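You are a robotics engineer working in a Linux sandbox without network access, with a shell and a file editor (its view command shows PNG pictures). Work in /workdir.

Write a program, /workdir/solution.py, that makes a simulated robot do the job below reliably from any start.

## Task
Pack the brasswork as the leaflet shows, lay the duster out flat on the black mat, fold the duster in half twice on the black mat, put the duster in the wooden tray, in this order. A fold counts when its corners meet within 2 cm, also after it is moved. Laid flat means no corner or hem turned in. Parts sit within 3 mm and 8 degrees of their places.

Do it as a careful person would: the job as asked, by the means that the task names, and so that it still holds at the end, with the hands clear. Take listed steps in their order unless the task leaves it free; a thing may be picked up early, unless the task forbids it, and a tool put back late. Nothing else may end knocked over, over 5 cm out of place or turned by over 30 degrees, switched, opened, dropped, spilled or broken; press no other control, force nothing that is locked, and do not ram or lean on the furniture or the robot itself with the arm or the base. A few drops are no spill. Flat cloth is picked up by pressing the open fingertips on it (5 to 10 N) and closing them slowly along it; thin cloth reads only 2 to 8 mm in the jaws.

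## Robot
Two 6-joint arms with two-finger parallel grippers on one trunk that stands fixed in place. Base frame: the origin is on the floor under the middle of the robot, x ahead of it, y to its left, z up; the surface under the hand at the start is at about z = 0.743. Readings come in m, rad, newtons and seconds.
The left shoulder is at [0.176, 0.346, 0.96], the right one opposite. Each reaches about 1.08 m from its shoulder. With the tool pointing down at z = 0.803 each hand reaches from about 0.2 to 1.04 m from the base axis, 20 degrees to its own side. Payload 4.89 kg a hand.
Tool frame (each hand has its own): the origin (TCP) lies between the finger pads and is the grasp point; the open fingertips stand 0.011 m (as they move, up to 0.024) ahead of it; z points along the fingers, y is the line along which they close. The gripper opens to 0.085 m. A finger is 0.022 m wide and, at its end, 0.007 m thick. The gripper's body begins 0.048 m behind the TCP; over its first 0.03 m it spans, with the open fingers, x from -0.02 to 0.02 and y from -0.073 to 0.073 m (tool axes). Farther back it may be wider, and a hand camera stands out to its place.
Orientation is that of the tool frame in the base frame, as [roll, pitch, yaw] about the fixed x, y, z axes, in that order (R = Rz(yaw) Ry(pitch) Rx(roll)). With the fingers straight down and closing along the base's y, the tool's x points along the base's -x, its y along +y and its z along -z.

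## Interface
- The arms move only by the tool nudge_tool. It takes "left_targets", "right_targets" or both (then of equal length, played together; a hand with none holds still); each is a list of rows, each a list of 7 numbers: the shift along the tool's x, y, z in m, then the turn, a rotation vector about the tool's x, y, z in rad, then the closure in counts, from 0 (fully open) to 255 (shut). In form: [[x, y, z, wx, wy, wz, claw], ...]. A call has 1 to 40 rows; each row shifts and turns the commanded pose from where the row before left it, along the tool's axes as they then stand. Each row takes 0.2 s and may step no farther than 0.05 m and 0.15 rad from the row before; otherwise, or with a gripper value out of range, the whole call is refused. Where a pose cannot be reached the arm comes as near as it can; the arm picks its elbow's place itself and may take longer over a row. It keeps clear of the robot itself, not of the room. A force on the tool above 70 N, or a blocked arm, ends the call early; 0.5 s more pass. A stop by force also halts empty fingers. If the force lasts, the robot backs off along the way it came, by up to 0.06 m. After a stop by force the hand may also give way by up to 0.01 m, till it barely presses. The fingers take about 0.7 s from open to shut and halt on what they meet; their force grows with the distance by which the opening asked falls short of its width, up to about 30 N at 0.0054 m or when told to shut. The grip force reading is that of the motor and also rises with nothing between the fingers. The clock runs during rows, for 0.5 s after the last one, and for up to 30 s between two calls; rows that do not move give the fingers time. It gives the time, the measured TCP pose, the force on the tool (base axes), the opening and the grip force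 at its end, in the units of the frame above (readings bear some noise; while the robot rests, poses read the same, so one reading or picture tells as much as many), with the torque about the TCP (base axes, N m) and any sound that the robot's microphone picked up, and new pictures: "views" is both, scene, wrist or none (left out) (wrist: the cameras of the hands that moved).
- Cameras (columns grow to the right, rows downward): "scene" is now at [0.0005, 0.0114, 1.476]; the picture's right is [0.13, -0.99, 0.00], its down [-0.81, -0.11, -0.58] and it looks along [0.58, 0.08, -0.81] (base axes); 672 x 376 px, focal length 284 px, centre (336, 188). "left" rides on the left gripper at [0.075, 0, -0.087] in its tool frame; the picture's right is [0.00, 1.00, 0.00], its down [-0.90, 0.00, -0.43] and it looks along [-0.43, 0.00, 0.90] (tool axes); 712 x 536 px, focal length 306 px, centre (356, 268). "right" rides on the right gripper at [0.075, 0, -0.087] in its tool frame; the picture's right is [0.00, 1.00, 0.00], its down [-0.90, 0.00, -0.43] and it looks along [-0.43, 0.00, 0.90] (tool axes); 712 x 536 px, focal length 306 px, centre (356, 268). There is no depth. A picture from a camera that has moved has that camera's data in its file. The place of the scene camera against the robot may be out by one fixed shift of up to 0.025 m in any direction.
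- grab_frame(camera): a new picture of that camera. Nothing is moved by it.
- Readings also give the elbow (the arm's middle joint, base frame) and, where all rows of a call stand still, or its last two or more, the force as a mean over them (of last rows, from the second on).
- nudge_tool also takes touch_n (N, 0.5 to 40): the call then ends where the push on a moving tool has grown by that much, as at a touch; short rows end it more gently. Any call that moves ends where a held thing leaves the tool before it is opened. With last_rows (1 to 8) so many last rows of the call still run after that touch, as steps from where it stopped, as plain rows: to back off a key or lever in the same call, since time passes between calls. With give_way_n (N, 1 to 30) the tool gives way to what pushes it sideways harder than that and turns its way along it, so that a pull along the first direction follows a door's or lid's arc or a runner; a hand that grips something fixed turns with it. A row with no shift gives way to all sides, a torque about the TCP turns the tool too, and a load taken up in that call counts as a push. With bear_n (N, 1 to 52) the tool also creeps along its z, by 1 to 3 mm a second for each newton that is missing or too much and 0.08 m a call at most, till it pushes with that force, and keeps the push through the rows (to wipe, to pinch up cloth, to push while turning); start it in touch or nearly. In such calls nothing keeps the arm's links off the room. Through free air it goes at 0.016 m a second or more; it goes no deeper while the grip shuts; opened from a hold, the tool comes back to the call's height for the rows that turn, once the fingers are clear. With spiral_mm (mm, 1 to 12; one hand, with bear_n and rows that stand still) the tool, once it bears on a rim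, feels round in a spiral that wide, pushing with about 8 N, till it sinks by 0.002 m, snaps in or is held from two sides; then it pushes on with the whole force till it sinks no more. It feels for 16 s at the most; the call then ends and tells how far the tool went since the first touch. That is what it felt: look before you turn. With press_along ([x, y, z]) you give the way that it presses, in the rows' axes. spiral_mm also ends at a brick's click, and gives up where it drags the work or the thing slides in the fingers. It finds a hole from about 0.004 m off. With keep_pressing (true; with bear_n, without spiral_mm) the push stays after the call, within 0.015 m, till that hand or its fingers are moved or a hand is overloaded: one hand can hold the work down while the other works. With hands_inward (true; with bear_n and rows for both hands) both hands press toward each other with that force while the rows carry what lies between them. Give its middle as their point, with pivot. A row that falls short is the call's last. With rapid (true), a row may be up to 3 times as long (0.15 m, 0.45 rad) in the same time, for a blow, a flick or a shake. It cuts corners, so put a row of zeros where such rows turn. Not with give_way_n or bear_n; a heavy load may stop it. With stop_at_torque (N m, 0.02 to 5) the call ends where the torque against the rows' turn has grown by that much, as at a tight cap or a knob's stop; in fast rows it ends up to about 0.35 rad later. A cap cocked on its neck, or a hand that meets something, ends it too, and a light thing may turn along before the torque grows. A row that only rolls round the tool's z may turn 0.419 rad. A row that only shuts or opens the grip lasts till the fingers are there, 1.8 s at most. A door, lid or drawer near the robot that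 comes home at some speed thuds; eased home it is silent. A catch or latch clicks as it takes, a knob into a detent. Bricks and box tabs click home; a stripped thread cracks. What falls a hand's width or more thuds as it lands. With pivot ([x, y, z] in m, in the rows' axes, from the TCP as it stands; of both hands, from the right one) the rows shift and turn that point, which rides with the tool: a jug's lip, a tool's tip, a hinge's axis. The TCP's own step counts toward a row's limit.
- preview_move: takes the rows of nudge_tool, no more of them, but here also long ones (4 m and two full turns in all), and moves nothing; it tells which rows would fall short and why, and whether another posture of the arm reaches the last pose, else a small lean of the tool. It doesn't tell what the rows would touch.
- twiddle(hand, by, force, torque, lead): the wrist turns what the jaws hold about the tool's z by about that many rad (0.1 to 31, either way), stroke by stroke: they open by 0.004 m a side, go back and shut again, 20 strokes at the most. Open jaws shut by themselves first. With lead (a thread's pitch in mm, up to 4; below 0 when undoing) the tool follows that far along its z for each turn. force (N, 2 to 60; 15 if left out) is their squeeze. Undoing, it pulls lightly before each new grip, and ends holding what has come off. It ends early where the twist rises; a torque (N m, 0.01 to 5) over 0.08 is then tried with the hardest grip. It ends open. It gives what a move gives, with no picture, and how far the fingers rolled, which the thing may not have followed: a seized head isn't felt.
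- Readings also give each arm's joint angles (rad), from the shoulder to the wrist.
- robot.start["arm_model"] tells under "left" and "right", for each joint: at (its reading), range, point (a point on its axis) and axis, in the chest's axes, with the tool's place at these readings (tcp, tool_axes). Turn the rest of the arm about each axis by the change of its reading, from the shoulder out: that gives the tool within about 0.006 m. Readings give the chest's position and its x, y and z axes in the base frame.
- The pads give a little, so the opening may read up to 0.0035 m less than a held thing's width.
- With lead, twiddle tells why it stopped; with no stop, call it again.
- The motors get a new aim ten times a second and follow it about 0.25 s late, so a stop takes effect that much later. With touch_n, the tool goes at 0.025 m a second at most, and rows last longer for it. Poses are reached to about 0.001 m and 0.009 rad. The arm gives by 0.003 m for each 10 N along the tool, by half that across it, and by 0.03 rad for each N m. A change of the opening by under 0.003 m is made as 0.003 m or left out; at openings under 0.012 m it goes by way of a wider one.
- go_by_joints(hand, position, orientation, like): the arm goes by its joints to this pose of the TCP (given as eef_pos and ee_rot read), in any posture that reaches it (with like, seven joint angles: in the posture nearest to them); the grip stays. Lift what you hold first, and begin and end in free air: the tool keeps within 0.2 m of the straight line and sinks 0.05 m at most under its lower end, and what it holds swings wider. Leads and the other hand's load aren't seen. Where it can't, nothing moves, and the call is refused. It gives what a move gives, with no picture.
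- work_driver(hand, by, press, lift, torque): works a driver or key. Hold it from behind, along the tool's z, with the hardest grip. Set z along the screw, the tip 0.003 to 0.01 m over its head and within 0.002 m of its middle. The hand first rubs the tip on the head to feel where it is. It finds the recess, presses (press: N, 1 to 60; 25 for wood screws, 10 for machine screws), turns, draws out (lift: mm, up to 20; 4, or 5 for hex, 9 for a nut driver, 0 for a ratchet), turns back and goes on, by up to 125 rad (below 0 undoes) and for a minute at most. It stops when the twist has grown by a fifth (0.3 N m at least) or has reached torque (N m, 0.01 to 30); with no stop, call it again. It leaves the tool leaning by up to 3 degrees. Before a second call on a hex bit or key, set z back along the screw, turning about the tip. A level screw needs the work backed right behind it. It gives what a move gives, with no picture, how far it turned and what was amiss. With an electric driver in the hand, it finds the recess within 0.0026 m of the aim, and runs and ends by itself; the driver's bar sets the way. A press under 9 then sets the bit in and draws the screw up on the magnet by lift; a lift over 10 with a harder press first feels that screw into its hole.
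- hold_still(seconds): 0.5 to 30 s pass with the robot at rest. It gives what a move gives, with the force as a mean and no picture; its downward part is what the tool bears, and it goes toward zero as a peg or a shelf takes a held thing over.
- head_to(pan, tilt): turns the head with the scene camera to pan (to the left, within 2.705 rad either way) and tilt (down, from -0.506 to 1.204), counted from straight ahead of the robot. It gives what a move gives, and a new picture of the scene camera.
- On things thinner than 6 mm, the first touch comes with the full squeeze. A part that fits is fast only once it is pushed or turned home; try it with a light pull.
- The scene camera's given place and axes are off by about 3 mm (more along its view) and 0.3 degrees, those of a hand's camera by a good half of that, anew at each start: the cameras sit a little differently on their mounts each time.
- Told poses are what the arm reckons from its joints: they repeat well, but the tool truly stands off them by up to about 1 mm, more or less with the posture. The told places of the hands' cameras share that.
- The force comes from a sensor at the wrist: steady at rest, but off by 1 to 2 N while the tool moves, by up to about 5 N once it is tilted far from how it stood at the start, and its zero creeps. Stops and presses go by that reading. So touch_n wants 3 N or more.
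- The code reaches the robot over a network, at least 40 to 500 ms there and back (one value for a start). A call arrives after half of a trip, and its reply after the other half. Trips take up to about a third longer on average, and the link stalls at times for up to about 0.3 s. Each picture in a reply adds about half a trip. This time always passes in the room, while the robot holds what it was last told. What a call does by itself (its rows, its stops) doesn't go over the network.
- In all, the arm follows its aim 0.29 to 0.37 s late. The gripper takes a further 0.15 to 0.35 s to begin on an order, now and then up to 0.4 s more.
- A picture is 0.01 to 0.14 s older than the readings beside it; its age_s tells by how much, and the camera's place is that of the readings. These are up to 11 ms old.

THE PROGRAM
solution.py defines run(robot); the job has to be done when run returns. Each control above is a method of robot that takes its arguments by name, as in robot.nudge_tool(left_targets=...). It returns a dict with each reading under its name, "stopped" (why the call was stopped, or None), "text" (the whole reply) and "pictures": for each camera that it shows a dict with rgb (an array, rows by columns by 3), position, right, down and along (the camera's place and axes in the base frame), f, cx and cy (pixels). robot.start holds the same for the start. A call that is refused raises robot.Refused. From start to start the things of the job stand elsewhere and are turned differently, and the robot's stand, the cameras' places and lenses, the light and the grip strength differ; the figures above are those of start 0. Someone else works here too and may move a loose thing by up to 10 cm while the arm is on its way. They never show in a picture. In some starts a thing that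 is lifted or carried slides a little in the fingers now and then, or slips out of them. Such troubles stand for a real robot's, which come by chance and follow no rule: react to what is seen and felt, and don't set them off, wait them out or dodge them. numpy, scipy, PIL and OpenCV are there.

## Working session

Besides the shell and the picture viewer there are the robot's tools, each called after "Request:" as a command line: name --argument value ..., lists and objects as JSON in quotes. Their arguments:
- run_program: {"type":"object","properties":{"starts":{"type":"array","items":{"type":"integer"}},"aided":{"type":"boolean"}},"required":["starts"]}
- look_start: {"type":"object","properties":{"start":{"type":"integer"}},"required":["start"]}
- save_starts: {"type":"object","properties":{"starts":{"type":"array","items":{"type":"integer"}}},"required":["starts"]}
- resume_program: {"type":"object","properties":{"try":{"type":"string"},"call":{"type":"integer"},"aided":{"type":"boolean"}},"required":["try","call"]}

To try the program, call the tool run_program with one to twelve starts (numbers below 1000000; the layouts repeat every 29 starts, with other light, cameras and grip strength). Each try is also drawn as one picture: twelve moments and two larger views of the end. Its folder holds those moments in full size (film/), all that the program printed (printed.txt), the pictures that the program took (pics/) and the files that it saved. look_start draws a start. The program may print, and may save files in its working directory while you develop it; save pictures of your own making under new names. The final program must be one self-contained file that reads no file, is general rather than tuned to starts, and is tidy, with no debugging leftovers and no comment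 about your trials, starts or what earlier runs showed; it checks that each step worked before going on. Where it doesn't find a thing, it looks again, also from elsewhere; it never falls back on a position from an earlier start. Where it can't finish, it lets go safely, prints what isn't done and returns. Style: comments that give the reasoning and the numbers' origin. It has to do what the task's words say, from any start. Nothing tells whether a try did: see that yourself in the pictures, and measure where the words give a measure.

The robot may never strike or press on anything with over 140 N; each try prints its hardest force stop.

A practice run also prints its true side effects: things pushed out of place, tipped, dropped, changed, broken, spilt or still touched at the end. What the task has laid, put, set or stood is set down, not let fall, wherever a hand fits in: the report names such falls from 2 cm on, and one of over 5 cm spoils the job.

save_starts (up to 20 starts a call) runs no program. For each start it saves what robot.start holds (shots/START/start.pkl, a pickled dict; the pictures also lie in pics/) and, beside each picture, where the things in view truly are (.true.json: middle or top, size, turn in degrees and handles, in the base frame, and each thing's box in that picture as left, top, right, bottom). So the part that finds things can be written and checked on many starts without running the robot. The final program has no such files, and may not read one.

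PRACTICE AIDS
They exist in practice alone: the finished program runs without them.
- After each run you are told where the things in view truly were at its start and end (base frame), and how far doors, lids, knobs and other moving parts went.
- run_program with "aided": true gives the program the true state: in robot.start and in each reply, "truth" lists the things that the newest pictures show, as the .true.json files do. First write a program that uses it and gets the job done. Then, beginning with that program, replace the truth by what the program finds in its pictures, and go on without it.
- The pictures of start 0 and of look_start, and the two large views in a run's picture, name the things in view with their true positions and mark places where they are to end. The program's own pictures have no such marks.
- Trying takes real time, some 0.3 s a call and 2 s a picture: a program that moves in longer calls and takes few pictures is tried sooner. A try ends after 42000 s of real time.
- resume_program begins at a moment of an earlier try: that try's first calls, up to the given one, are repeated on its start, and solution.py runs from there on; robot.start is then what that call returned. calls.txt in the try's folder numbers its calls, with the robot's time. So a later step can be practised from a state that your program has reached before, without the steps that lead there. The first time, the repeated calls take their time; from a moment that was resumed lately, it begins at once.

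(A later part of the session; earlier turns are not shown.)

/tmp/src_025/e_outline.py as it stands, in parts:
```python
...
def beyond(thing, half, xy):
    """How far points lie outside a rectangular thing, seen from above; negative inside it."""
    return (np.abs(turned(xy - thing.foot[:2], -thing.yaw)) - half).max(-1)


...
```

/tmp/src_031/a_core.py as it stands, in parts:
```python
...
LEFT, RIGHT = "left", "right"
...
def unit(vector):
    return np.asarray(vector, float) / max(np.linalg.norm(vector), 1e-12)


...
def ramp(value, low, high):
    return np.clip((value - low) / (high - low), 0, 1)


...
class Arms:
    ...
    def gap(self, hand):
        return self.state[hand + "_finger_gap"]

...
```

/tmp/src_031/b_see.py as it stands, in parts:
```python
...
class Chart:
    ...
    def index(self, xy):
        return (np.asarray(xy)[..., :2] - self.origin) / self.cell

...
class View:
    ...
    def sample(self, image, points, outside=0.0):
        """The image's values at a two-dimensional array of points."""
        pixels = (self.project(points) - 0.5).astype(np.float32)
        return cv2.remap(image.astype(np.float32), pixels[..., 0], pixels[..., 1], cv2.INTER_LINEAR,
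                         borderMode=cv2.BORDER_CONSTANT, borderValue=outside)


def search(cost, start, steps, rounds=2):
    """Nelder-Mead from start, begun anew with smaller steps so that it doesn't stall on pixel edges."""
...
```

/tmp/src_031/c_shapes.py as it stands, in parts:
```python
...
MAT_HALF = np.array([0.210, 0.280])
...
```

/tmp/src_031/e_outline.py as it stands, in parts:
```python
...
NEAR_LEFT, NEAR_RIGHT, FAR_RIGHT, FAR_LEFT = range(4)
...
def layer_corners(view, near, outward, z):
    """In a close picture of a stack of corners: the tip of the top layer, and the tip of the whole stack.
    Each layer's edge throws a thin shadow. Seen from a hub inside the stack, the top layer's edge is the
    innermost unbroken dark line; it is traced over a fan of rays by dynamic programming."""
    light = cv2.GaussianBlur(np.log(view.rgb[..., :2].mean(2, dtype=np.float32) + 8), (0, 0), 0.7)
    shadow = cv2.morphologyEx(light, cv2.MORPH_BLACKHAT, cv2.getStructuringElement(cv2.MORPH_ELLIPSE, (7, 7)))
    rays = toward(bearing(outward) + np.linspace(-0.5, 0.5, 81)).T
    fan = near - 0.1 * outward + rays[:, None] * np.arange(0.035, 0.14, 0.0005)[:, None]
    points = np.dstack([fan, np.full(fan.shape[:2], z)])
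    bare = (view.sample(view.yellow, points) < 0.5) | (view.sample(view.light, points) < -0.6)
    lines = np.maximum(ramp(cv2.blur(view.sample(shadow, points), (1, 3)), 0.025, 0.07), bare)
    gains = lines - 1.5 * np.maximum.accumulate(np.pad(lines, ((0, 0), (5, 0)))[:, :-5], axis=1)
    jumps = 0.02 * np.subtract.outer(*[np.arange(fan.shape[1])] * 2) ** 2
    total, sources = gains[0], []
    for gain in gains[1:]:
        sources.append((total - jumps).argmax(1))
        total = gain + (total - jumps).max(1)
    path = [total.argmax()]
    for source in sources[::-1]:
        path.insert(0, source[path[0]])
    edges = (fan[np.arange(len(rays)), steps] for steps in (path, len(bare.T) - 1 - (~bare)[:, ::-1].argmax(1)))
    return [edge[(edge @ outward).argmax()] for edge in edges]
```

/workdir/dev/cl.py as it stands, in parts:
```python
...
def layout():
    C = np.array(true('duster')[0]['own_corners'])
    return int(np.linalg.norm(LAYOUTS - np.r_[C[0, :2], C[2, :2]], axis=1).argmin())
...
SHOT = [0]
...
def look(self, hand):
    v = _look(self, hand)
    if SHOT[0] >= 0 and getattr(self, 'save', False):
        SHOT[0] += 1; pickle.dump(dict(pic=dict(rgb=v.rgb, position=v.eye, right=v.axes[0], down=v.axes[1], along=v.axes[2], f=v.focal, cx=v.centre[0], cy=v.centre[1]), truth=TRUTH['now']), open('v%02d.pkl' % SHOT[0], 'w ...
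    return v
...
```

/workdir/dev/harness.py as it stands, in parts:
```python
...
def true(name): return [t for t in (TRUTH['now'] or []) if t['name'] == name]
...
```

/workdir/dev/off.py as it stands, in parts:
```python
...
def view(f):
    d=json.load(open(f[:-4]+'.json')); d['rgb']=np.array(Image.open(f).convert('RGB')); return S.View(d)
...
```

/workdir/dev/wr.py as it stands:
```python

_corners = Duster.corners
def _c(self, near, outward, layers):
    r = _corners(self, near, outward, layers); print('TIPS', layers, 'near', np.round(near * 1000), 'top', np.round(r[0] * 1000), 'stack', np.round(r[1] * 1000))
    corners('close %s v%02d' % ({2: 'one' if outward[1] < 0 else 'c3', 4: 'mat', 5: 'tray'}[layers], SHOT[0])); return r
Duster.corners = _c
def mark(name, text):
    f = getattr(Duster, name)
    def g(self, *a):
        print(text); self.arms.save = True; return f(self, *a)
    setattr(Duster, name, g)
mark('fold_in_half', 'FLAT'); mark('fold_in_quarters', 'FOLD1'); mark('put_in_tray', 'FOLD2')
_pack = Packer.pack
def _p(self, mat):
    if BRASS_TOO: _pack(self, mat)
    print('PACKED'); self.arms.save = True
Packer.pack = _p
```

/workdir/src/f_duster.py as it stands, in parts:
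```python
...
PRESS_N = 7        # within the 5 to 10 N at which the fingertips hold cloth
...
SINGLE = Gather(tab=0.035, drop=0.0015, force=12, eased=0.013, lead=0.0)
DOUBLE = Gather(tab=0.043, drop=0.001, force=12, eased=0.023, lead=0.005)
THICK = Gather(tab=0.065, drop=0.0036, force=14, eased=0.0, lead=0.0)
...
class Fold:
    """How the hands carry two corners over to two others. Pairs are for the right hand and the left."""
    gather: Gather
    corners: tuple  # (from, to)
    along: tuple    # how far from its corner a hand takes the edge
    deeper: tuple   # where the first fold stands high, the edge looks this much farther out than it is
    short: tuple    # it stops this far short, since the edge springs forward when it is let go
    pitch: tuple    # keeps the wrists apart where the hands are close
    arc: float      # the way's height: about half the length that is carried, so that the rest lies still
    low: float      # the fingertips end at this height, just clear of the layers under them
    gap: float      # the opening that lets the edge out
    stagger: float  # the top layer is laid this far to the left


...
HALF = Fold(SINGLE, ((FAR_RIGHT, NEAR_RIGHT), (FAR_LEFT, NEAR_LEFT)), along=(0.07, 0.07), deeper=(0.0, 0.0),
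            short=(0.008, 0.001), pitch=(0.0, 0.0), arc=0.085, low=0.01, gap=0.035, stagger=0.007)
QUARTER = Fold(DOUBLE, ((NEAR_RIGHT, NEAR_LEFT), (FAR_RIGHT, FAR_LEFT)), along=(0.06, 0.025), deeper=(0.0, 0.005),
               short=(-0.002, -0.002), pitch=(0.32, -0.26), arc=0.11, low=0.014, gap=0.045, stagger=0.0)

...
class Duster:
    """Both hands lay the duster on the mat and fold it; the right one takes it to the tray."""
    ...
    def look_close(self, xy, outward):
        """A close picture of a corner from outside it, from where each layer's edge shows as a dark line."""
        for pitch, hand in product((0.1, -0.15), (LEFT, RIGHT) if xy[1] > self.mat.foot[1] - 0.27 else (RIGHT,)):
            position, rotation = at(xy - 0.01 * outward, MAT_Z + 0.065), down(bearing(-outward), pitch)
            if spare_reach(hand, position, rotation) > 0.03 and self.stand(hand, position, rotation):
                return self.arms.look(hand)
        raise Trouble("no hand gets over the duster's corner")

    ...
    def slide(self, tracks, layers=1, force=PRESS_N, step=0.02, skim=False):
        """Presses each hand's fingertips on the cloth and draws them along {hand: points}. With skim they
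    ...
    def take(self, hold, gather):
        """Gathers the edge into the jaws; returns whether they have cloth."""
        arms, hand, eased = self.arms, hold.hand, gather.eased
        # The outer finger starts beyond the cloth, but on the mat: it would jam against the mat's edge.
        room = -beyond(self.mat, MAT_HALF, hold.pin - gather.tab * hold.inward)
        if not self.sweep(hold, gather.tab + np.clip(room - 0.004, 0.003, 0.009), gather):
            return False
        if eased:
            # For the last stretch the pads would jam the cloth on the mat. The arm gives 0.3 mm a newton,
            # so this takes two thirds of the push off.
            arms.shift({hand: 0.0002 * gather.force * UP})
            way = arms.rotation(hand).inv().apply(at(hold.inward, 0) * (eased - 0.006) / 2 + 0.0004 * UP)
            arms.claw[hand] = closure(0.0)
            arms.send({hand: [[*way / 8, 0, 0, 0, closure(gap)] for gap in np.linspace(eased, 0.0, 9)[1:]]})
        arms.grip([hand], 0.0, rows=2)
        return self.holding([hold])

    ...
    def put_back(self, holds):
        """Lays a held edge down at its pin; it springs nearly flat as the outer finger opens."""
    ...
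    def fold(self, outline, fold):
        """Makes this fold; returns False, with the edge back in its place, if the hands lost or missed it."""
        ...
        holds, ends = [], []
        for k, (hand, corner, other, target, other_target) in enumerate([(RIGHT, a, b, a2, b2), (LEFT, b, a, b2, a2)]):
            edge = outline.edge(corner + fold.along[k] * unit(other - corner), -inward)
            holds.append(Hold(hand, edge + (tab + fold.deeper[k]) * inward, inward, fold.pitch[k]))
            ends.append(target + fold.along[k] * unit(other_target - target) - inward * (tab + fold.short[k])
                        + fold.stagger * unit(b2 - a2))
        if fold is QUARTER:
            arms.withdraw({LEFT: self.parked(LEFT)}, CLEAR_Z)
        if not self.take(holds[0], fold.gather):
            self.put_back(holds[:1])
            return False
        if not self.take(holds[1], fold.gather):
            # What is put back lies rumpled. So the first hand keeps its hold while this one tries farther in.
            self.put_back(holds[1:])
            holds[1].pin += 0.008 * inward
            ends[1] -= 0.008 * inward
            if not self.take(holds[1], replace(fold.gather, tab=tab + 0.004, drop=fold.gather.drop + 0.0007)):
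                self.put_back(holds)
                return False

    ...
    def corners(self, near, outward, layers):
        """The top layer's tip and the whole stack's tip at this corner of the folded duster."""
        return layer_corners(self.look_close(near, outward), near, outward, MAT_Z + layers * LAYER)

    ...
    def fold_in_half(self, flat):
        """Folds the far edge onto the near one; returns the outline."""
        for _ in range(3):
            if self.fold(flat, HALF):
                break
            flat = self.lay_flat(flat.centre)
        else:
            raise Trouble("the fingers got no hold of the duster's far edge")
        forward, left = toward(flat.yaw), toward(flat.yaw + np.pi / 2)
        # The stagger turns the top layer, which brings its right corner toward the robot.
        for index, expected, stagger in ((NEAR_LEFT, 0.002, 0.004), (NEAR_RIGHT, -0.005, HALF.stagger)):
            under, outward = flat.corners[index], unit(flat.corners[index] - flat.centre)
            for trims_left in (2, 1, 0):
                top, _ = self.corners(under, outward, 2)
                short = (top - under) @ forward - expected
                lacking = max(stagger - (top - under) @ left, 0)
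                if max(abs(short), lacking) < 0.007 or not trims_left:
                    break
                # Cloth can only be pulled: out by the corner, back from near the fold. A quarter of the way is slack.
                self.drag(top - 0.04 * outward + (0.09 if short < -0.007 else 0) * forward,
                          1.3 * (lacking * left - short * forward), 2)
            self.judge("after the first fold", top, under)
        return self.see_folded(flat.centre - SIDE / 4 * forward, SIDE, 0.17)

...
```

```bash
cd /workdir && cp -r src /tmp/src_035 && python - <<'E'
p='src/e_outline.py'; s=open(p).read()
s=s.replace('''    Each layer's edge throws a thin shadow. Seen from a hub inside the stack, the top layer's edge is the
    innermost unbroken dark line; it is traced over a fan of rays by dynamic programming."""''','''    Each layer shades the one under it. Seen from a hub inside the stack, the top layer's edge is the
    innermost unbroken step from light to dark; it is traced over a fan of rays by dynamic programming."""''')
s=s.replace('''    shadow = cv2.morphologyEx(light, cv2.MORPH_BLACKHAT, cv2.getStructuringElement(cv2.MORPH_ELLIPSE, (7, 7)))
''','')
s=s.replace('''    lines = np.maximum(ramp(cv2.blur(view.sample(shadow, points), (1, 3)), 0.025, 0.07), bare)
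''','''    profiles = np.pad(cv2.blur(view.sample(light, points), (1, 3)), ((0, 0), (5, 0)), "edge")
    # Within 2 mm the weave darkens by up to 3 %, an edge by 9 % and more.
    lines = np.maximum(ramp(profiles[:, :-5] - profiles[:, 4:-1], 0.035, 0.09), bare)
''')
open(p,'w').write(s)
p='src/f_duster.py'; s=open(p).read()
s=s.replace("from where each layer's edge shows as a dark line.","from where each layer's edge shows against the next.")
s=s.replace("eased=0.023, lead=0.005)","eased=0.023, lead=0.009)")
s=s.replace("room = -beyond(self.mat, MAT_HALF, hold.pin - gather.tab * hold.inward)","room = -beyond(self.mat, MAT_HALF, hold.pin - (gather.tab + gather.lead) * hold.inward)")
s=s.replace('''        if not self.take(holds[0], fold.gather):
            self.put_back(holds[:1])
            return False
''','''        for tries_left in (2, 1, 0):
            if self.take(holds[0], fold.gather) and (arms.gap(RIGHT) > fold.least or not tries_left):
                break
            self.put_back(holds[:1])
        else:
            return False
''')
s=s.replace('''    gap: float      # the opening that lets the edge out
''','''    least: float    # the right hand's jaws read more than this if they have every layer looped, at 1.1 mm a ply
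    gap: float      # the opening that lets the edge out
''')
s=s.replace("low=0.01, gap=0.035, stagger=0.007)","low=0.01, least=0.0, gap=0.035, stagger=0.007)")
s=s.replace("low=0.014, gap=0.045, stagger=0.0)","low=0.014, least=0.0035, gap=0.045, stagger=0.0)")
s=s.replace('''        for index, expected, stagger in ((NEAR_LEFT, 0.002, 0.004), (NEAR_RIGHT, -0.005, HALF.stagger)):''','''        for index, expected, stagger in ((NEAR_LEFT, 0.0, 0.004), (NEAR_RIGHT, -0.005, HALF.stagger)):''')
s=s.replace("if max(abs(short), lacking) < 0.007 or not trims_left:","if (abs(short) < 0.006 and lacking < 0.007) or not trims_left:")
s=s.replace("1.3 * (lacking * left - short * forward), 2)","1.2 * (lacking * left - short * forward), 2)").replace("A quarter of the way is slack.","A sixth of the way is slack.")
open(p,'w').write(s)
E
cat > dev/e14.py <<'E'
BRASS_TOO = False
_fq = Duster.fold
def _f(self, o, fold):
    self.force_again = fold is QUARTER
    r = _fq(self, o, fold); self.arms.look(RIGHT); corners('raw'); return r
Duster.fold = _f
_tk = Duster.take
def _t(self, hold, gather):
    r = _tk(self, hold, gather)
    if hold.hand == RIGHT and gather is DOUBLE and self.force_again:
        self.force_again = False; print('FORCED'); return False
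    return r
Duster.take = _t
_pb = Duster.put_back
def _p2(self, holds):
    _pb(self, holds); self.arms.look(holds[0].hand); corners('putback v%02d' % SHOT[0])
Duster.put_back = _p2
_eu = Duster.even_up
def _e(self, *a):
    print('EVEN'); return _eu(self, *a)
Duster.even_up = _e
_pt = Duster.put_in_tray
def _pit(self, outline):
    _pt(self, outline)
    C = np.array(true('duster')[0]['own_corners']); top = C[1, :2]; out = unit([-1, 1])
    self.slide({RIGHT: [top - 0.012 * out, top - 0.010 * out]}, 4, PRESS_N, 0.005, True)
    self.corners(top, out, 5)
    self.slide({RIGHT: [top + [0.055, -0.012], top + [0.055, -0.010]]}, 4, PRESS_N, 0.005, True)
    self.corners(top, out, 5)
Duster.put_in_tray = _pit
_run = run
@logged
def run(robot):
    print('layout', layout())
    _run(robot)
    print('DONE')
E
awk 'length>120{print FILENAME": "FNR}' src/*.py; dev/build.sh dev/cl.py dev/wr.py dev/e14.py && python dev/mock.py 3; grep -c FORCED /tmp/mock/log.txt; python dev/lc.py | tail -1 | rev | cut -c1-10 | rev
```

```text
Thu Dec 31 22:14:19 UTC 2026
DONE
t=410.8
1bash: rev: command not found
bash: rev: command not found
```

Request:
run_program --starts '[268,269,270,271,272,273,274,275,276,277,278,279]' --aided true

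```text
start 268: the program ran to its end; ended at 325 s after 210 calls; force stops 0; side effects: none; picture: runs/036_start268/film.png
truly, at the start (base frame, m): engine lamp middle [0.529, 0.445, 0.773], turned 14.0 degrees; safety valve middle [0.569, 0.644, 0.769], turned 71.0 degrees; engine lamp middle [0.723, 0.606, 0.773], turned -178.0 degrees; grease cup middle [0.514, 0.52, 0.758], turned 92.0 degrees; whistle middle [0.475, 0.617, 0.777], turned 109.0 degrees; grease cup middle [0.443, 0.457, 0.758], turned -164.0 degrees; duster middle [0.853, -0.369, 0.744], its own corners [[0.678, -0.157, 0.744], [0.649, -0.531, 0.769], [1.016, -0.578, 0.741], [1.055, -0.198, 0.741]], 100% lying open; black mat top [0.635, 0.05, 0.743], turned 90.0 degrees; brass tray top [0.562, -0.402, 0.745], turned -94.0 degrees; carrying block middle [0.67, 0.445, 0.752], turned -90.0 degrees; wooden tray middle [0.562, -0.402, 0.754], turned -94.0 degrees; leaflet middle [0.967, 0.444, 0.873], turned -92.0 degrees
truly, at the end (base frame, m): safety valve middle [0.569, 0.644, 0.769], turned 71.0 degrees; engine lamp middle [0.723, 0.606, 0.773], turned -178.0 degrees; duster middle [0.56, -0.405, 0.751], its own corners [[0.48, -0.306, 0.746], [0.478, -0.31, 0.75], [0.479, -0.306, 0.748], [0.489, -0.305, 0.747]], 26% lying open; brass tray top [0.562, -0.402, 0.745], turned -94.0 degrees; carrying block middle [0.67, 0.445, 0.752], turned -90.0 degrees; wooden tray middle [0.562, -0.402, 0.754], turned -94.0 degrees; leaflet middle [0.967, 0.444, 0.873], turned -92.0 degrees

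start 269: the program ran to its end; ended at 339 s after 219 calls; force stops 0; side effects: none; picture: runs/036_start269/film.png
truly, at the start (base frame, m): engine lamp middle [0.455, 0.423, 0.773], turned -64.0 degrees; safety valve middle [0.499, 0.328, 0.769], turned -82.0 degrees; engine lamp middle [0.405, 0.34, 0.773], turned -138.0 degrees; grease cup middle [0.519, 0.42, 0.758], turned 128.0 degrees; whistle middle [0.528, 0.519, 0.777], turned -14.0 degrees; grease cup middle [0.466, 0.493, 0.758], turned 47.0 degrees; duster middle [0.831, -0.41, 0.742], its own corners [[0.607, -0.258, 0.752], [0.673, -0.625, 0.741], [1.045, -0.565, 0.741], [0.978, -0.189, 0.741]], 100% lying open; black mat top [0.585, 0.0, 0.743], turned 90.0 degrees; brass tray top [0.507, -0.431, 0.745], turned -92.0 degrees; wooden tray middle [0.507, -0.431, 0.754], turned -92.0 degrees; carrying block middle [0.62, 0.395, 0.752], turned -90.0 degrees; leaflet middle [0.923, 0.334, 0.873], turned -91.0 degrees
truly, at the end (base frame, m): safety valve middle [0.499, 0.328, 0.769], turned -82.0 degrees; grease cup middle [0.519, 0.42, 0.758], turned 128.0 degrees; whistle middle [0.528, 0.519, 0.777], turned -14.0 degrees; duster middle [0.5, -0.428, 0.75], its own corners [[0.4, -0.332, 0.746], [0.47, -0.487, 0.755], [0.393, -0.343, 0.746], [0.411, -0.321, 0.747]], 27% lying open; brass tray top [0.507, -0.431, 0.745], turned -92.0 degrees; carrying block middle [0.62, 0.395, 0.752], turned -90.0 degrees; wooden tray middle [0.507, -0.431, 0.754], turned -92.0 degrees; leaflet middle [0.923, 0.334, 0.873], turned -91.0 degrees

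start 270: the program ran to its end; ended at 387 s after 235 calls; force stops 0; side effects: none; picture: runs/036_start270/film.png
truly, at the start (base frame, m): safety valve middle [0.392, 0.568, 0.769], turned 82.0 degrees; engine lamp middle [0.418, 0.438, 0.773], turned 93.0 degrees; grease cup middle [0.426, 0.496, 0.758], turned 85.0 degrees; whistle middle [0.33, 0.421, 0.777], turned 167.0 degrees; grease cup middle [0.318, 0.478, 0.758], turned -70.0 degrees; duster middle [0.695, -0.319, 0.745], its own corners [[0.501, -0.133, 0.744], [0.502, -0.489, 0.741], [0.878, -0.511, 0.741], [0.879, -0.128, 0.741]], 100% lying open; black mat top [0.485, 0.1, 0.743], turned 90.0 degrees; brass tray top [0.42, -0.32, 0.745], turned -90.0 degrees; leaflet middle [0.801, 0.444, 0.873], turned -83.0 degrees; carrying block middle [0.52, 0.495, 0.752], turned -90.0 degrees; wooden tray middle [0.42, -0.32, 0.754], turned -90.0 degrees
truly, at the end (base frame, m): engine lamp middle [0.421, 0.66, 0.773], turned 98.0 degrees; safety valve middle [0.392, 0.568, 0.769], turned 82.0 degrees; engine lamp middle [0.418, 0.438, 0.773], turned 93.0 degrees; grease cup middle [0.426, 0.496, 0.758], turned 85.0 degrees; duster middle [0.432, -0.322, 0.751], its own corners [[0.357, -0.209, 0.746], [0.375, -0.336, 0.75], [0.35, -0.21, 0.75], [0.36, -0.206, 0.747]], 27% lying open; brass tray top [0.42, -0.32, 0.745], turned -90.0 degrees; carrying block middle [0.52, 0.495, 0.752], turned -90.0 degrees; wooden tray middle [0.42, -0.32, 0.754], turned -90.0 degrees; leaflet middle [0.801, 0.444, 0.873], turned -83.0 degrees

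start 271: the program ran to its end; ended at 461 s after 250 calls; force stops 0; side effects: none; picture: runs/036_start271/film.png
truly, at the start (base frame, m): engine lamp middle [0.419, 0.443, 0.773], turned 170.0 degrees; safety valve middle [0.498, 0.36, 0.769], turned 169.0 degrees; engine lamp middle [0.424, 0.545, 0.773], turned -157.0 degrees; grease cup middle [0.389, 0.334, 0.758], turned -97.0 degrees; whistle middle [0.621, 0.533, 0.777], turned 23.0 degrees; grease cup middle [0.525, 0.533, 0.758], turned -178.0 degrees; duster middle [0.843, -0.4, 0.741], its own corners [[0.63, -0.224, 0.744], [0.67, -0.604, 0.741], [1.047, -0.571, 0.741], [1.007, -0.191, 0.741]], 100% lying open; black mat top [0.585, 0.0, 0.743], turned 90.0 degrees; brass tray top [0.51, -0.448, 0.745], turned -84.0 degrees; carrying block middle [0.62, 0.395, 0.752], turned -90.0 degrees; wooden tray middle [0.51, -0.448, 0.754], turned -84.0 degrees
truly, at the end (base frame, m): safety valve middle [0.498, 0.36, 0.769], turned 169.0 degrees; whistle middle [0.621, 0.533, 0.777], turned 23.0 degrees; grease cup middle [0.525, 0.533, 0.758], turned -178.0 degrees; duster middle [0.497, -0.444, 0.752], its own corners [[0.407, -0.376, 0.746], [0.42, -0.352, 0.752], [0.406, -0.359, 0.746], [0.411, -0.367, 0.746]], 25% lying open; brass tray top [0.51, -0.448, 0.745], turned -84.0 degrees; carrying block middle [0.62, 0.395, 0.752], turned -90.0 degrees; wooden tray middle [0.51, -0.448, 0.754], turned -84.0 degrees; leaflet middle [0.916, 0.353, 0.873], turned -90.0 degrees

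start 272: the program ran to its end; ended at 401 s after 218 calls; force stops 1, the hardest at 70 N; side effects: none; picture: runs/036_start272/film.png
truly, at the start (base frame, m): engine lamp middle [0.53, 0.639, 0.773], turned 37.0 degrees; safety valve middle [0.438, 0.368, 0.769], turned 167.0 degrees; engine lamp middle [0.613, 0.576, 0.773], turned 6.0 degrees; grease cup middle [0.551, 0.468, 0.758], turned 115.0 degrees; whistle middle [0.535, 0.359, 0.777], turned -116.0 degrees; grease cup middle [0.447, 0.5, 0.758], turned -77.0 degrees; duster middle [0.864, -0.415, 0.742], its own corners [[0.739, -0.169, 0.744], [0.632, -0.525, 0.767], [0.979, -0.643, 0.716], [1.097, -0.29, 0.741]], 100% lying open; black mat top [0.635, 0.05, 0.743], turned 90.0 degrees; brass tray top [0.56, -0.388, 0.745], turned -91.0 degrees; carrying block middle [0.67, 0.445, 0.752], turned -90.0 degrees; leaflet middle [0.958, 0.415, 0.873], turned -90.0 degrees; wooden tray middle [0.56, -0.388, 0.754], turned -91.0 degrees
truly, at the end (base frame, m): engine lamp middle [0.613, 0.576, 0.773], turned 6.0 degrees; grease cup middle [0.551, 0.468, 0.758], turned 115.0 degrees; duster middle [0.555, -0.392, 0.752], its own corners [[0.467, -0.312, 0.746], [0.48, -0.294, 0.756], [0.466, -0.294, 0.751], [0.472, -0.303, 0.747]], 25% lying open; brass tray top [0.56, -0.388, 0.745], turned -91.0 degrees; carrying block middle [0.67, 0.445, 0.752], turned -90.0 degrees; wooden tray middle [0.56, -0.388, 0.754], turned -91.0 degrees; leaflet middle [0.958, 0.415, 0.873], turned -90.0 degrees

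start 273: the program ran to its end; ended at 399 s after 202 calls; force stops 0; side effects: none; picture: runs/036_start273/film.png
truly, at the start (base frame, m): engine lamp middle [0.679, 0.647, 0.773], turned -57.0 degrees; safety valve middle [0.471, 0.413, 0.769], turned -53.0 degrees; engine lamp middle [0.42, 0.478, 0.773], turned -82.0 degrees; grease cup middle [0.514, 0.492, 0.758], turned 68.0 degrees; whistle middle [0.524, 0.591, 0.777], turned 131.0 degrees; grease cup middle [0.438, 0.564, 0.758], turned 13.0 degrees; duster middle [0.791, -0.324, 0.744], its own corners [[0.609, -0.121, 0.744], [0.59, -0.486, 0.757], [0.961, -0.526, 0.741], [0.987, -0.145, 0.741]], 100% lying open; black mat top [0.585, 0.1, 0.743], turned 90.0 degrees; brass tray top [0.509, -0.337, 0.745], turned -92.0 degrees; wooden tray middle [0.509, -0.337, 0.754], turned -92.0 degrees; carrying block middle [0.62, 0.495, 0.752], turned -90.0 degrees; leaflet middle [0.909, 0.443, 0.873], turned -80.0 degrees
truly, at the end (base frame, m): engine lamp middle [0.679, 0.647, 0.773], turned -57.0 degrees; grease cup middle [0.514, 0.492, 0.758], turned 68.0 degrees; whistle middle [0.524, 0.591, 0.777], turned 131.0 degrees; duster middle [0.5, -0.34, 0.752], its own corners [[0.409, -0.247, 0.746], [0.415, -0.271, 0.752], [0.415, -0.246, 0.75], [0.409, -0.243, 0.748]], 26% lying open; brass tray top [0.509, -0.336, 0.745], turned -92.0 degrees; carrying block middle [0.62, 0.495, 0.752], turned -90.0 degrees; wooden tray middle [0.509, -0.336, 0.754], turned -92.0 degrees; leaflet middle [0.909, 0.443, 0.873], turned -80.0 degrees

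start 274: the program ran to its end; ended at 371 s after 219 calls; force stops 0; side effects: none; picture: runs/036_start274/film.png
truly, at the start (base frame, m): engine lamp middle [0.568, 0.434, 0.773], turned -133.0 degrees; safety valve middle [0.571, 0.366, 0.769], turned -92.0 degrees; engine lamp middle [0.506, 0.431, 0.773], turned 24.0 degrees; grease cup middle [0.529, 0.519, 0.758], turned 142.0 degrees; whistle middle [0.427, 0.426, 0.777], turned -13.0 degrees; grease cup middle [0.626, 0.578, 0.758], turned 165.0 degrees; duster middle [0.867, -0.386, 0.741], its own corners [[0.689, -0.176, 0.744], [0.671, -0.555, 0.761], [1.036, -0.591, 0.741], [1.065, -0.21, 0.741]], 100% lying open; black mat top [0.635, 0.05, 0.743], turned 90.0 degrees; brass tray top [0.558, -0.4, 0.745], turned -94.0 degrees; wooden tray middle [0.558, -0.4, 0.754], turned -94.0 degrees; carrying block middle [0.67, 0.445, 0.752], turned -90.0 degrees; leaflet middle [0.975, 0.468, 0.873], turned -86.0 degrees
truly, at the end (base frame, m): engine lamp middle [0.568, 0.434, 0.773], turned -133.0 degrees; safety valve middle [0.571, 0.366, 0.769], turned -92.0 degrees; grease cup middle [0.626, 0.578, 0.758], turned 165.0 degrees; duster middle [0.554, -0.417, 0.751], its own corners [[0.468, -0.333, 0.746], [0.479, -0.314, 0.754], [0.467, -0.315, 0.747], [0.47, -0.328, 0.747]], 26% lying open; brass tray top [0.558, -0.4, 0.745], turned -94.0 degrees; carrying block middle [0.67, 0.445, 0.752], turned -90.0 degrees; wooden tray middle [0.558, -0.4, 0.754], turned -94.0 degrees; leaflet middle [0.975, 0.468, 0.873], turned -86.0 degrees

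start 275: the program ran to its end; ended at 372 s after 221 calls; force stops 0; side effects: none; picture: runs/036_start275/film.png
truly, at the start (base frame, m): engine lamp middle [0.443, 0.597, 0.773], turned -74.0 degrees; safety valve middle [0.35, 0.426, 0.769], turned 115.0 degrees; engine lamp middle [0.467, 0.44, 0.773], turned -114.0 degrees; grease cup middle [0.463, 0.505, 0.758], turned 33.0 degrees; whistle middle [0.408, 0.462, 0.777], turned 17.0 degrees; grease cup middle [0.378, 0.511, 0.758], turned -85.0 degrees; duster middle [0.769, -0.293, 0.741], its own corners [[0.556, -0.121, 0.745], [0.594, -0.494, 0.741], [0.971, -0.464, 0.741], [0.932, -0.084, 0.741]], 100% lying open; black mat top [0.535, 0.1, 0.743], turned 90.0 degrees; brass tray top [0.456, -0.325, 0.745], turned -89.0 degrees; carrying block middle [0.57, 0.495, 0.752], turned -90.0 degrees; wooden tray middle [0.456, -0.325, 0.754], turned -89.0 degrees; leaflet middle [0.904, 0.53, 0.873], turned -88.0 degrees
truly, at the end (base frame, m): engine lamp middle [0.443, 0.597, 0.773], turned -74.0 degrees; engine lamp middle [0.467, 0.44, 0.773], turned -114.0 degrees; grease cup middle [0.463, 0.505, 0.758], turned 33.0 degrees; duster middle [0.457, -0.328, 0.751], its own corners [[0.365, -0.252, 0.746], [0.369, -0.238, 0.752], [0.363, -0.24, 0.748], [0.368, -0.246, 0.747]], 25% lying open; brass tray top [0.456, -0.325, 0.745], turned -89.0 degrees; carrying block middle [0.57, 0.495, 0.752], turned -90.0 degrees; wooden tray middle [0.456, -0.325, 0.754], turned -89.0 degrees; leaflet middle [0.904, 0.53, 0.873], turned -88.0 degrees

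start 276: the program ran to its end; ended at 370 s after 220 calls; force stops 0; side effects: none; picture: runs/036_start276/film.png
truly, at the start (base frame, m): engine lamp middle [0.482, 0.479, 0.773], turned 91.0 degrees; safety valve middle [0.475, 0.422, 0.769], turned -103.0 degrees; engine lamp middle [0.45, 0.649, 0.773], turned -25.0 degrees; grease cup middle [0.415, 0.421, 0.758], turned -158.0 degrees; whistle middle [0.572, 0.619, 0.777], turned -104.0 degrees; grease cup middle [0.493, 0.537, 0.758], turned -82.0 degrees; duster middle [0.813, -0.326, 0.743], its own corners [[0.579, -0.204, 0.748], [0.675, -0.554, 0.741], [1.041, -0.461, 0.741], [0.94, -0.093, 0.741]], 100% lying open; black mat top [0.585, 0.1, 0.743], turned 90.0 degrees; brass tray top [0.508, -0.343, 0.745], turned -93.0 degrees; carrying block middle [0.62, 0.495, 0.752], turned -90.0 degrees; wooden tray middle [0.508, -0.343, 0.754], turned -93.0 degrees
truly, at the end (base frame, m): whistle middle [0.572, 0.619, 0.777], turned -104.0 degrees; grease cup middle [0.493, 0.537, 0.758], turned -82.0 degrees; duster middle [0.503, -0.349, 0.752], its own corners [[0.416, -0.26, 0.746], [0.418, -0.258, 0.752], [0.41, -0.264, 0.748], [0.419, -0.26, 0.747]], 25% lying open; brass tray top [0.508, -0.343, 0.745], turned -93.0 degrees; carrying block middle [0.62, 0.495, 0.752], turned -90.0 degrees; wooden tray middle [0.508, -0.343, 0.754], turned -93.0 degrees; leaflet middle [0.942, 0.432, 0.873], turned -88.0 degrees

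start 277: the program ran to its end; ended at 487 s after 280 calls; force stops 0; side effects: none; picture: runs/036_start277/film.png
truly, at the start (base frame, m): engine lamp middle [0.495, 0.459, 0.773], turned 120.0 degrees; safety valve middle [0.473, 0.343, 0.769], turned 154.0 degrees; engine lamp middle [0.511, 0.54, 0.773], turned -167.0 degrees; grease cup middle [0.409, 0.321, 0.758], turned 36.0 degrees; whistle middle [0.532, 0.328, 0.777], turned -9.0 degrees; grease cup middle [0.572, 0.553, 0.758], turned 154.0 degrees; duster middle [0.822, -0.441, 0.743], its own corners [[0.702, -0.192, 0.744], [0.59, -0.546, 0.77], [0.934, -0.682, 0.739], [1.058, -0.32, 0.741]], 100% lying open; black mat top [0.585, 0.0, 0.743], turned 90.0 degrees; brass tray top [0.52, -0.42, 0.745], turned -90.0 degrees; carrying block middle [0.62, 0.395, 0.752], turned -90.0 degrees; wooden tray middle [0.52, -0.42, 0.754], turned -90.0 degrees
truly, at the end (base frame, m): engine lamp middle [0.495, 0.459, 0.773], turned 120.0 degrees; engine lamp middle [0.511, 0.54, 0.773], turned -167.0 degrees; whistle middle [0.532, 0.328, 0.777], turned -9.0 degrees; grease cup middle [0.572, 0.553, 0.758], turned 154.0 degrees; duster middle [0.498, -0.389, 0.751], its own corners [[0.418, -0.321, 0.746], [0.439, -0.289, 0.77], [0.408, -0.3, 0.746], [0.412, -0.316, 0.747]], 26% lying open; brass tray top [0.52, -0.415, 0.745], turned -90.0 degrees; carrying block middle [0.62, 0.395, 0.752], turned -90.0 degrees; wooden tray middle [0.52, -0.415, 0.754], turned -90.0 degrees; leaflet middle [0.91, 0.357, 0.873], turned -84.0 degrees

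start 278: the program ran to its end; ended at 398 s after 227 calls; force stops 0; side effects: none; picture: runs/036_start278/film.png
truly, at the start (base frame, m): engine lamp middle [0.505, 0.575, 0.773], turned -84.0 degrees; safety valve middle [0.51, 0.47, 0.769], turned 95.0 degrees; engine lamp middle [0.511, 0.661, 0.773], turned 122.0 degrees; grease cup middle [0.443, 0.625, 0.758], turned -28.0 degrees; whistle middle [0.419, 0.416, 0.777], turned -122.0 degrees; grease cup middle [0.424, 0.697, 0.758], turned -6.0 degrees; duster middle [0.817, -0.305, 0.742], its own corners [[0.598, -0.153, 0.744], [0.653, -0.515, 0.741], [1.028, -0.467, 0.741], [0.972, -0.089, 0.741]], 100% lying open; black mat top [0.585, 0.1, 0.743], turned 90.0 degrees; brass tray top [0.509, -0.337, 0.745], turned -86.0 degrees; carrying block middle [0.62, 0.495, 0.752], turned -90.0 degrees; wooden tray middle [0.509, -0.337, 0.754], turned -86.0 degrees
truly, at the end (base frame, m): engine lamp middle [0.505, 0.575, 0.773], turned -84.0 degrees; safety valve middle [0.51, 0.47, 0.769], turned 95.0 degrees; engine lamp middle [0.511, 0.661, 0.773], turned 122.0 degrees; duster middle [0.508, -0.332, 0.751], its own corners [[0.418, -0.252, 0.746], [0.412, -0.251, 0.753], [0.413, -0.243, 0.749], [0.417, -0.254, 0.747]], 26% lying open; brass tray top [0.509, -0.337, 0.745], turned -86.0 degrees; carrying block middle [0.62, 0.495, 0.752], turned -90.0 degrees; wooden tray middle [0.509, -0.337, 0.754], turned -86.0 degrees; leaflet middle [0.933, 0.466, 0.873], turned -96.0 degrees

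start 279: the program ran to its end; ended at 399 s after 232 calls; force stops 0; side effects: none; picture: runs/036_start279/film.png
truly, at the start (base frame, m): engine lamp middle [0.5, 0.512, 0.773], turned -152.0 degrees; safety valve middle [0.62, 0.697, 0.769], turned -173.0 degrees; engine lamp middle [0.44, 0.476, 0.773], turned -25.0 degrees; grease cup middle [0.525, 0.426, 0.758], turned -71.0 degrees; whistle middle [0.422, 0.54, 0.777], turned 150.0 degrees; grease cup middle [0.376, 0.441, 0.758], turned 18.0 degrees; duster middle [0.804, -0.369, 0.743], its own corners [[0.634, -0.157, 0.759], [0.594, -0.523, 0.741], [0.967, -0.575, 0.737], [1.004, -0.196, 0.741]], 99% lying open; black mat top [0.585, 0.1, 0.743], turned 90.0 degrees; brass tray top [0.52, -0.32, 0.745], turned -90.0 degrees; carrying block middle [0.62, 0.495, 0.752], turned -90.0 degrees; wooden tray middle [0.52, -0.32, 0.754], turned -90.0 degrees
truly, at the end (base frame, m): engine lamp middle [0.5, 0.512, 0.773], turned -152.0 degrees; safety valve middle [0.62, 0.697, 0.769], turned -173.0 degrees; grease cup middle [0.525, 0.426, 0.758], turned -71.0 degrees; duster middle [0.518, -0.321, 0.751], its own corners [[0.432, -0.228, 0.746], [0.434, -0.231, 0.751], [0.43, -0.229, 0.749], [0.434, -0.227, 0.747]], 26% lying open; brass tray top [0.52, -0.32, 0.745], turned -90.0 degrees; carrying block middle [0.62, 0.495, 0.752], turned -90.0 degrees; wooden tray middle [0.52, -0.32, 0.754], turned -90.0 degrees; leaflet middle [0.936, 0.399, 0.873], turned -90.0 degrees
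```

```bash
cd /workdir && python dev/seq.py runs/036* && cat > dev/rt.py <<'E'
import sys,re,numpy as np
g=lambda l:np.array([eval(x) for x in re.findall(r'\[[-\d,]+\]',l)]).astype(float)
f=lambda v:'('+','.join('%d'%round(x) for x in v)+')'
for D in sys.argv[1:]:
    L=open(D+'/log.txt').read().split('\n'); k=L.index('FOLD1'); B=g([l for l in L[:k] if l.startswith('DUSTER')][-1]); out=['st'+f(B[2]-B[1])]; seg=[]
    for l in L[k:]:
        if 'nudge' in l: last=l; seg.append(l)
        if l.startswith('TAKE'):
            F=lambda s:eval(re.search(r'F(\[.*?\])',s).group(1))
            out.append(('R' if ' R[' in last else 'L')+' g%.1f'%(1000*float(re.findall(r'gap ([\d.]+)',last)[-1]))+' fy'+'/'.join('%d'%F(s)[1] for s in seg if 'bear_n' in s)+' fz%d'%F(last)[2]); seg=[]
        if 'putback' in l: C=g(l); out.append('PB '+l.split()[2]+' lo'+f(C[1]-B[1])+'up'+f(C[2]-B[1]))
        if l.startswith('FOLD '): out.append(l)
        if l.startswith('FOLD2'): break
    print(D[-3:],' | '.join(out))
E
python dev/rt.py runs/036*
```

```text
268 raw c3(3,-1,2)c2(-5,9,2) c3(3,-1,2)s(5,0) c2(-5,9,2)s(-5,11) 
   F2: (7,-15,15)(-1,-7)(5,-2)=22 skim skim (1,-8,10)(-4,-7)(5,-2)=13 s(3,-8)(-1,3) drag(1,11) (2,0,11)(-2,2)(6,2)=11 s(5,0)(-3,3) 
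   TRAY: (2,-11,10)(-1,1)(8,1)=16 s(5,-16)(-2,1) EVEN (-1,-4,4)(0,1)(9,2)=12 s(0,-4)(0,2) skim (-2,-3,4)(-1,1)(9,2)=12 s(0,-4)(-1,1) skim (-2,-4,4)(-1,0)(9,1)=12 s(0,-4)(-1,0)
269 raw c3(14,0,3)c2(-2,9,2) c3(14,0,3)s(16,-1) drag(-19,5) c3(0,2,3)s(0,0) c2(-6,6,1)s(-5,4) 
   F2: (56,-150,15)(-7,-15)(5,-3)=161 skim skim (56,-150,15)(-8,-16)(5,-3)=161 s(-5,-18)(1,-1) drag(8,16) (56,-144,14)(-1,0)(12,8)=159 s(3,-3)(2,-2) 
   TRAY: (72,-156,15)(-7,-11)(11,11)=178 s(4,-11)(0,1) skim (71,-155,9)(-7,-11)(11,11)=177 s(118,-202)(44,-128) skim (70,-155,9)(-7,-11)(11,11)=176 s(118,-202)(44,-128)
270 raw c3(13,1,4)c2(-4,9,2) c3(13,1,4)s(19,-1) drag(-22,6) c3(-1,4,4)s(0,-1) c2(-11,7,1)s(-8,6) 
   F2: (55,-140,3)(-9,-7)(-2,4)=155 skim skim (55,-140,3)(-10,-7)(-2,4)=155 s(-4,-14)(3,-2) drag(6,17) (53,-137,3)(-9,0)(0,7)=153 s(-2,-8)(4,0) drag(6,11) (53,-137,3)(-9,0)(0,7)=153 s(-2,-8)(5,1) drag(6,11) (53,-137,3)(-9,0)(0,7)=153 s(-1,-7)(4,0) 
   TRAY: (17,-137,11)(-7,-1)(3,3)=141 s(-4,-2)(-6,1) skim (20,-133,4)(-7,-1)(3,3)=137 s(39,-177)(-11,-109) skim (18,-127,4)(-7,-1)(3,3)=131 s(0,-181)(-11,-109)
271 raw c3(12,1,2)c2(-4,11,1) c3(12,1,2)s(11,-1) drag(-12,6) c3(2,3,2)s(1,1) c2(-9,8,2)s(-8,7) 
   F2: (29,-45,31)(15,2)(2,3)=63 skim skim (24,11,20)(7,0)(2,4)=33 s(19,-6)(-1,1) drag(-12,9) (15,10,21)(0,4)(1,5)=28 s(10,-7)(-2,2) drag(-5,10) (13,13,19)(-2,7)(1,5)=26 s(10,-1)(-3,3) 
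   TRAY: (18,16,20)(-1,16)(4,8)=31 s(13,3)(-4,19) EVEN (15,24,5)(-1,17)(4,10)=29 s(4,5)(-4,20) skim (12,24,7)(-2,17)(3,9)=28 s(10,24)(-4,20) skim (13,24,6)(-1,17)(4,9)=28 s(9,21)(-3,20)
272 raw c3(7,0,3)c2(-7,10,1) c3(7,0,3)s(9,-2) drag(-11,6) c3(-1,1,2)s(0,-1) c2(-9,7,1)s(-6,6) 
   F2: (11,-12,16)(2,0)(-1,2)=23 skim skim (8,2,13)(-1,2)(-1,2)=15 s(13,-4)(0,0) drag(-7,7) (3,4,14)(-6,6)(-1,2)=15 s(7,-4)(-3,3) 
   TRAY: (13,17,12)(-1,18)(5,9)=25 s(16,10)(-14,44) EVEN FORCE (13,17,12)(-1,18)(5,9)=25 s(16,10)(2,18) skim (12,17,10)(-1,18)(5,9)=23 s(17,15)(2,22) skim (13,18,10)(-1,18)(5,9)=24 s(16,15)(1,19)
273 raw c3(11,3,4)c2(-7,10,2) c3(11,3,4)s(12,3) drag(-15,2) c3(-1,2,4)s(1,1) c2(-10,6,1)s(-8,7) 
   F2: (41,-128,5)(6,-4)(-1,2)=137 skim skim (41,-128,5)(6,-4)(-1,2)=137 s(4,2)(-2,2) 
   TRAY: (15,-32,11)(6,1)(0,4)=40 s(5,4)(-4,8) skim (16,-31,7)(6,1)(0,4)=39 s(15,-30)(-2,7) skim (6,-24,6)(6,1)(0,4)=29 s(5,-22)(-2,7)
274 raw c3(11,-1,3)c2(-1,8,2) c3(11,-1,3)s(12,-3) drag(-15,8) c3(1,2,3)s(2,0) c2(-10,8,1)s(-10,6) 
   F2: (13,-5,19)(5,7)(1,2)=24 skim skim (7,2,10)(2,7)(1,3)=12 s(8,-5)(1,3) drag(-4,8) (5,6,11)(1,10)(1,3)=13 s(6,0)(-1,6) 
   TRAY: (12,18,10)(-1,17)(1,4)=24 s(13,13)(-3,18) skim (11,18,9)(-1,17)(1,4)=23 s(12,14)(-2,17) skim (11,19,8)(-1,18)(2,5)=23 s(12,16)(-3,19)
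275 raw c3(8,2,3)c2(-8,11,5) c3(8,2,3)s(10,2) drag(-12,2) c3(1,1,2)s(2,2) c2(-9,9,5)s(-7,10) 
   F2: (12,-8,18)(3,-2)(1,1)=23 skim skim (10,-2,16)(1,-2)(1,1)=19 s(11,-11)(-1,2) drag(-5,13) (8,7,16)(-2,5)(2,4)=19 s(8,-2)(-3,6) 
   TRAY: (14,9,12)(-1,10)(3,6)=21 s(18,-1)(0,9) EVEN (5,13,7)(-1,11)(4,6)=16 s(8,7)(1,11) skim (4,14,6)(-2,12)(3,6)=16 s(8,10)(0,11) skim (4,14,6)(-2,12)(3,6)=16 s(7,9)(-1,10)
276 raw c3(4,0,3)c2(-6,11,1) c3(4,0,3)s(5,-2) c2(-6,11,1)s(-4,11) 
   F2: (5,-12,15)(-5,-23)(4,0)=25 skim skim (3,2,9)(-7,-20)(4,0)=25 s(3,-1)(-2,0) 
   TRAY: (4,3,10)(-6,-4)(3,1)=14 s(5,0)(-2,7) skim (2,2,6)(-6,-4)(3,0)=11 s(2,0)(0,6) skim (2,2,6)(-6,-4)(3,0)=11 s(2,1)(-1,5)
277 raw c3(10,2,6)c2(-7,10,2) c3(10,2,6)s(11,-1) drag(-12,6) c3(1,4,7)s(2,0) c2(-10,8,1)s(-9,7) 
   F2: FOLD False  (58,-367,0)(5,-361)(1,4)=375 (54,-27,30)(6,-17)(1,3)=67 skim skim (43,35,17)(-1,14)(1,3)=58 s(36,15)(-3,8) drag(-24,-15) (16,11,26)(-21,3)(-12,-5)=44 s(4,-12)(-23,-1) drag(-1,16) (12,25,21)(-22,12)(-12,1)=42 s(2,-2)(-24,8) 
   TRAY: (21,24,21)(-12,26)(-7,2)=41 s(14,0)(-11,26) EVEN (12,30,20)(-16,27)(-10,6)=38 s(24,25)(-15,25) EVEN (19,22,4)(-9,17)(-6,5)=30 s(15,-31)(-7,16) skim (18,22,4)(-9,17)(-6,4)=30 s(16,4)(-7,14) skim (21,32,24)(-10,21)(-6,5)=45 s(48,9)(-8,18)
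278 raw c3(14,4,2)c2(-9,13,1) c3(14,4,2)s(13,2) drag(-16,3) c3(1,3,2)s(1,1) c2(-10,8,3)s(-8,8) 
   F2: (14,-9,17)(4,3)(2,1)=24 skim skim (10,-3,11)(3,3)(2,1)=15 s(11,-11)(-2,-2) drag(-5,13) (6,6,11)(-1,11)(1,5)=14 s(7,-2)(-3,7) 
   TRAY: (-2,-7,10)(-4,8)(-1,-1)=17 s(0,-12)(-4,6) EVEN (-5,1,10)(-4,9)(-1,-1)=11 s(-2,-4)(-5,7) skim (-6,1,7)(-4,9)(-1,-2)=12 s(-5,-4)(-5,7) skim (-6,1,7)(-5,9)(-1,-2)=12 s(-5,-4)(-6,7)
279 raw c3(5,-2,3)c2(-3,9,2) c3(5,-2,3)s(7,-1) drag(-7,6) c3(1,-1,3)s(3,1) c2(-4,7,1)s(-4,7) 
   F2: (9,-15,17)(3,-3)(0,-1)=24 skim skim (6,-8,10)(2,-4)(0,0)=14 s(9,-10)(-2,2) drag(-3,13) (4,0,12)(0,3)(0,5)=13 s(7,-4)(-1,5) 
   TRAY: (8,-11,11)(-2,-2)(2,1)=17 s(13,-14)(1,1) EVEN (3,-5,4)(-2,-1)(2,1)=7 s(6,-6)(0,0) skim (1,-4,5)(-2,-1)(2,1)=6 s(3,-5)(1,1) skim (2,-3,5)(-2,-1)(2,1)=6 s(4,0)(-1,-1)
268 st(-5,9,2) | R g4.6 fy0/-8/-11/-8 fz3 | PB v10 lo(11,6,0)up(-1,10,10) | R g3.8 fy0/-8/-11/-12 fz6 | L g3.5 fy3/-7/-10/-11 fz9 | FOLD True 
269 st(-6,6,1) | R g5.6 fy1/-6/-11/-10 fz4 | PB v12 lo(11,7,0)up(0,6,7) | R g9.2 fy1/-7/-10/-10 fz32 | L g10.4 fy0/-5/-12/-1 fz7 | FOLD True 
270 st(-11,7,1) | R g4.8 fy1/-8/-12/-9 fz2 | PB v11 lo(8,11,1)up(-6,10,7) | R g10.8 fy1/-7/-10/-9 fz29 | L g2.8 fy2/-8/-12/-12 fz10 | FOLD True 
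271 st(-9,8,2) | R g3.5 fy1/-7/-9/-3 fz1 | PB v12 lo(16,9,0)up(-2,12,10) | R g3.2 fy0/-8/-10/-10 fz3 | PB v13 lo(16,11,0)up(-7,26,0) | R g3.2 fy1/-6/-9/2 fz48 | L g1.8 fy-1/-8/-9/-9 fz7 | FOLD True 
272 st(-9,7,1) | R g6.8 fy-1/-8/-10/-10 fz7 | PB v11 lo(10,9,0)up(-5,8,6) | R g4.4 fy0/-7/-10/-9 fz8 | L g2.7 fy0/-9/-11/-12 fz8 | FOLD True 
273 st(-10,6,1) | R g4.3 fy-1/-7/-11/-4 fz2 | PB v11 lo(7,6,1)up(-7,8,10) | R g9.4 fy1/-6/-9/-6 fz3 | L g2.9 fy2/-8/-11/-11 fz9 | FOLD True 
274 st(-10,8,1) | R g5.1 fy0/-9/-13/-4 fz3 | PB v12 lo(12,12,0)up(-4,11,3) | R g4.1 fy1/-7/-11/-2 fz6 | L g2.4 fy1/-8/-12/-12 fz9 | FOLD True 
275 st(-9,9,5) | R g9.4 fy1/-8/-10/-10 fz25 | PB v11 lo(13,3,0)up(-4,7,15) | R g4.3 fy1/-7/-12/-12 fz9 | L g2.9 fy1/-7/-11/-12 fz7 | FOLD True 
276 st(-6,11,1) | R g5.2 fy0/-8/-11/-10 fz6 | PB v12 lo(18,6,0)up(2,14,19) | R g3.2 fy2/-5/-10/-10 fz6 | PB v13 lo(15,7,0)up(-2,24,4) | R g5.6 fy2/-6/-10/-10 fz8 | L g2.8 fy0/-8/-12/-11 fz7 | FOLD True 
277 st(-10,8,1) | R g4.3 fy0/-7/-10/-9 fz2 | PB v11 lo(10,9,0)up(-7,12,12) | R g10.8 fy1/-8/-9/-5 fz35 | L g3.2 fy1/-6/-10/-11 fz15 | PB v13 lo(51,14,0)up(-2,20,0) | FOLD False  | R g3.6 fy1/-6/-7/-6 fz2 | PB v16 lo(54,38,0)up(-11,44,0) | R g4.0 fy1/-5/-10/-2 fz8 | L g4.7 fy0/-5/-5/-4 fz8 | FOLD True 
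278 st(-10,8,3) | R g6.1 fy0/-8/-9/-7 fz3 | PB v12 lo(7,9,3)up(-8,9,8) | R g6.4 fy1/-7/-12/-9 fz5 | L g4.8 fy3/-4/-9/-9 fz9 | FOLD True 
279 st(-4,7,1) | R g4.5 fy1/-8/-10/-9 fz29 | PB v12 lo(10,5,0)up(0,9,12) | R g5.1 fy1/-7/-11/-7 fz9 | L g3.3 fy0/-8/-12/0 fz3 | FOLD True 
```

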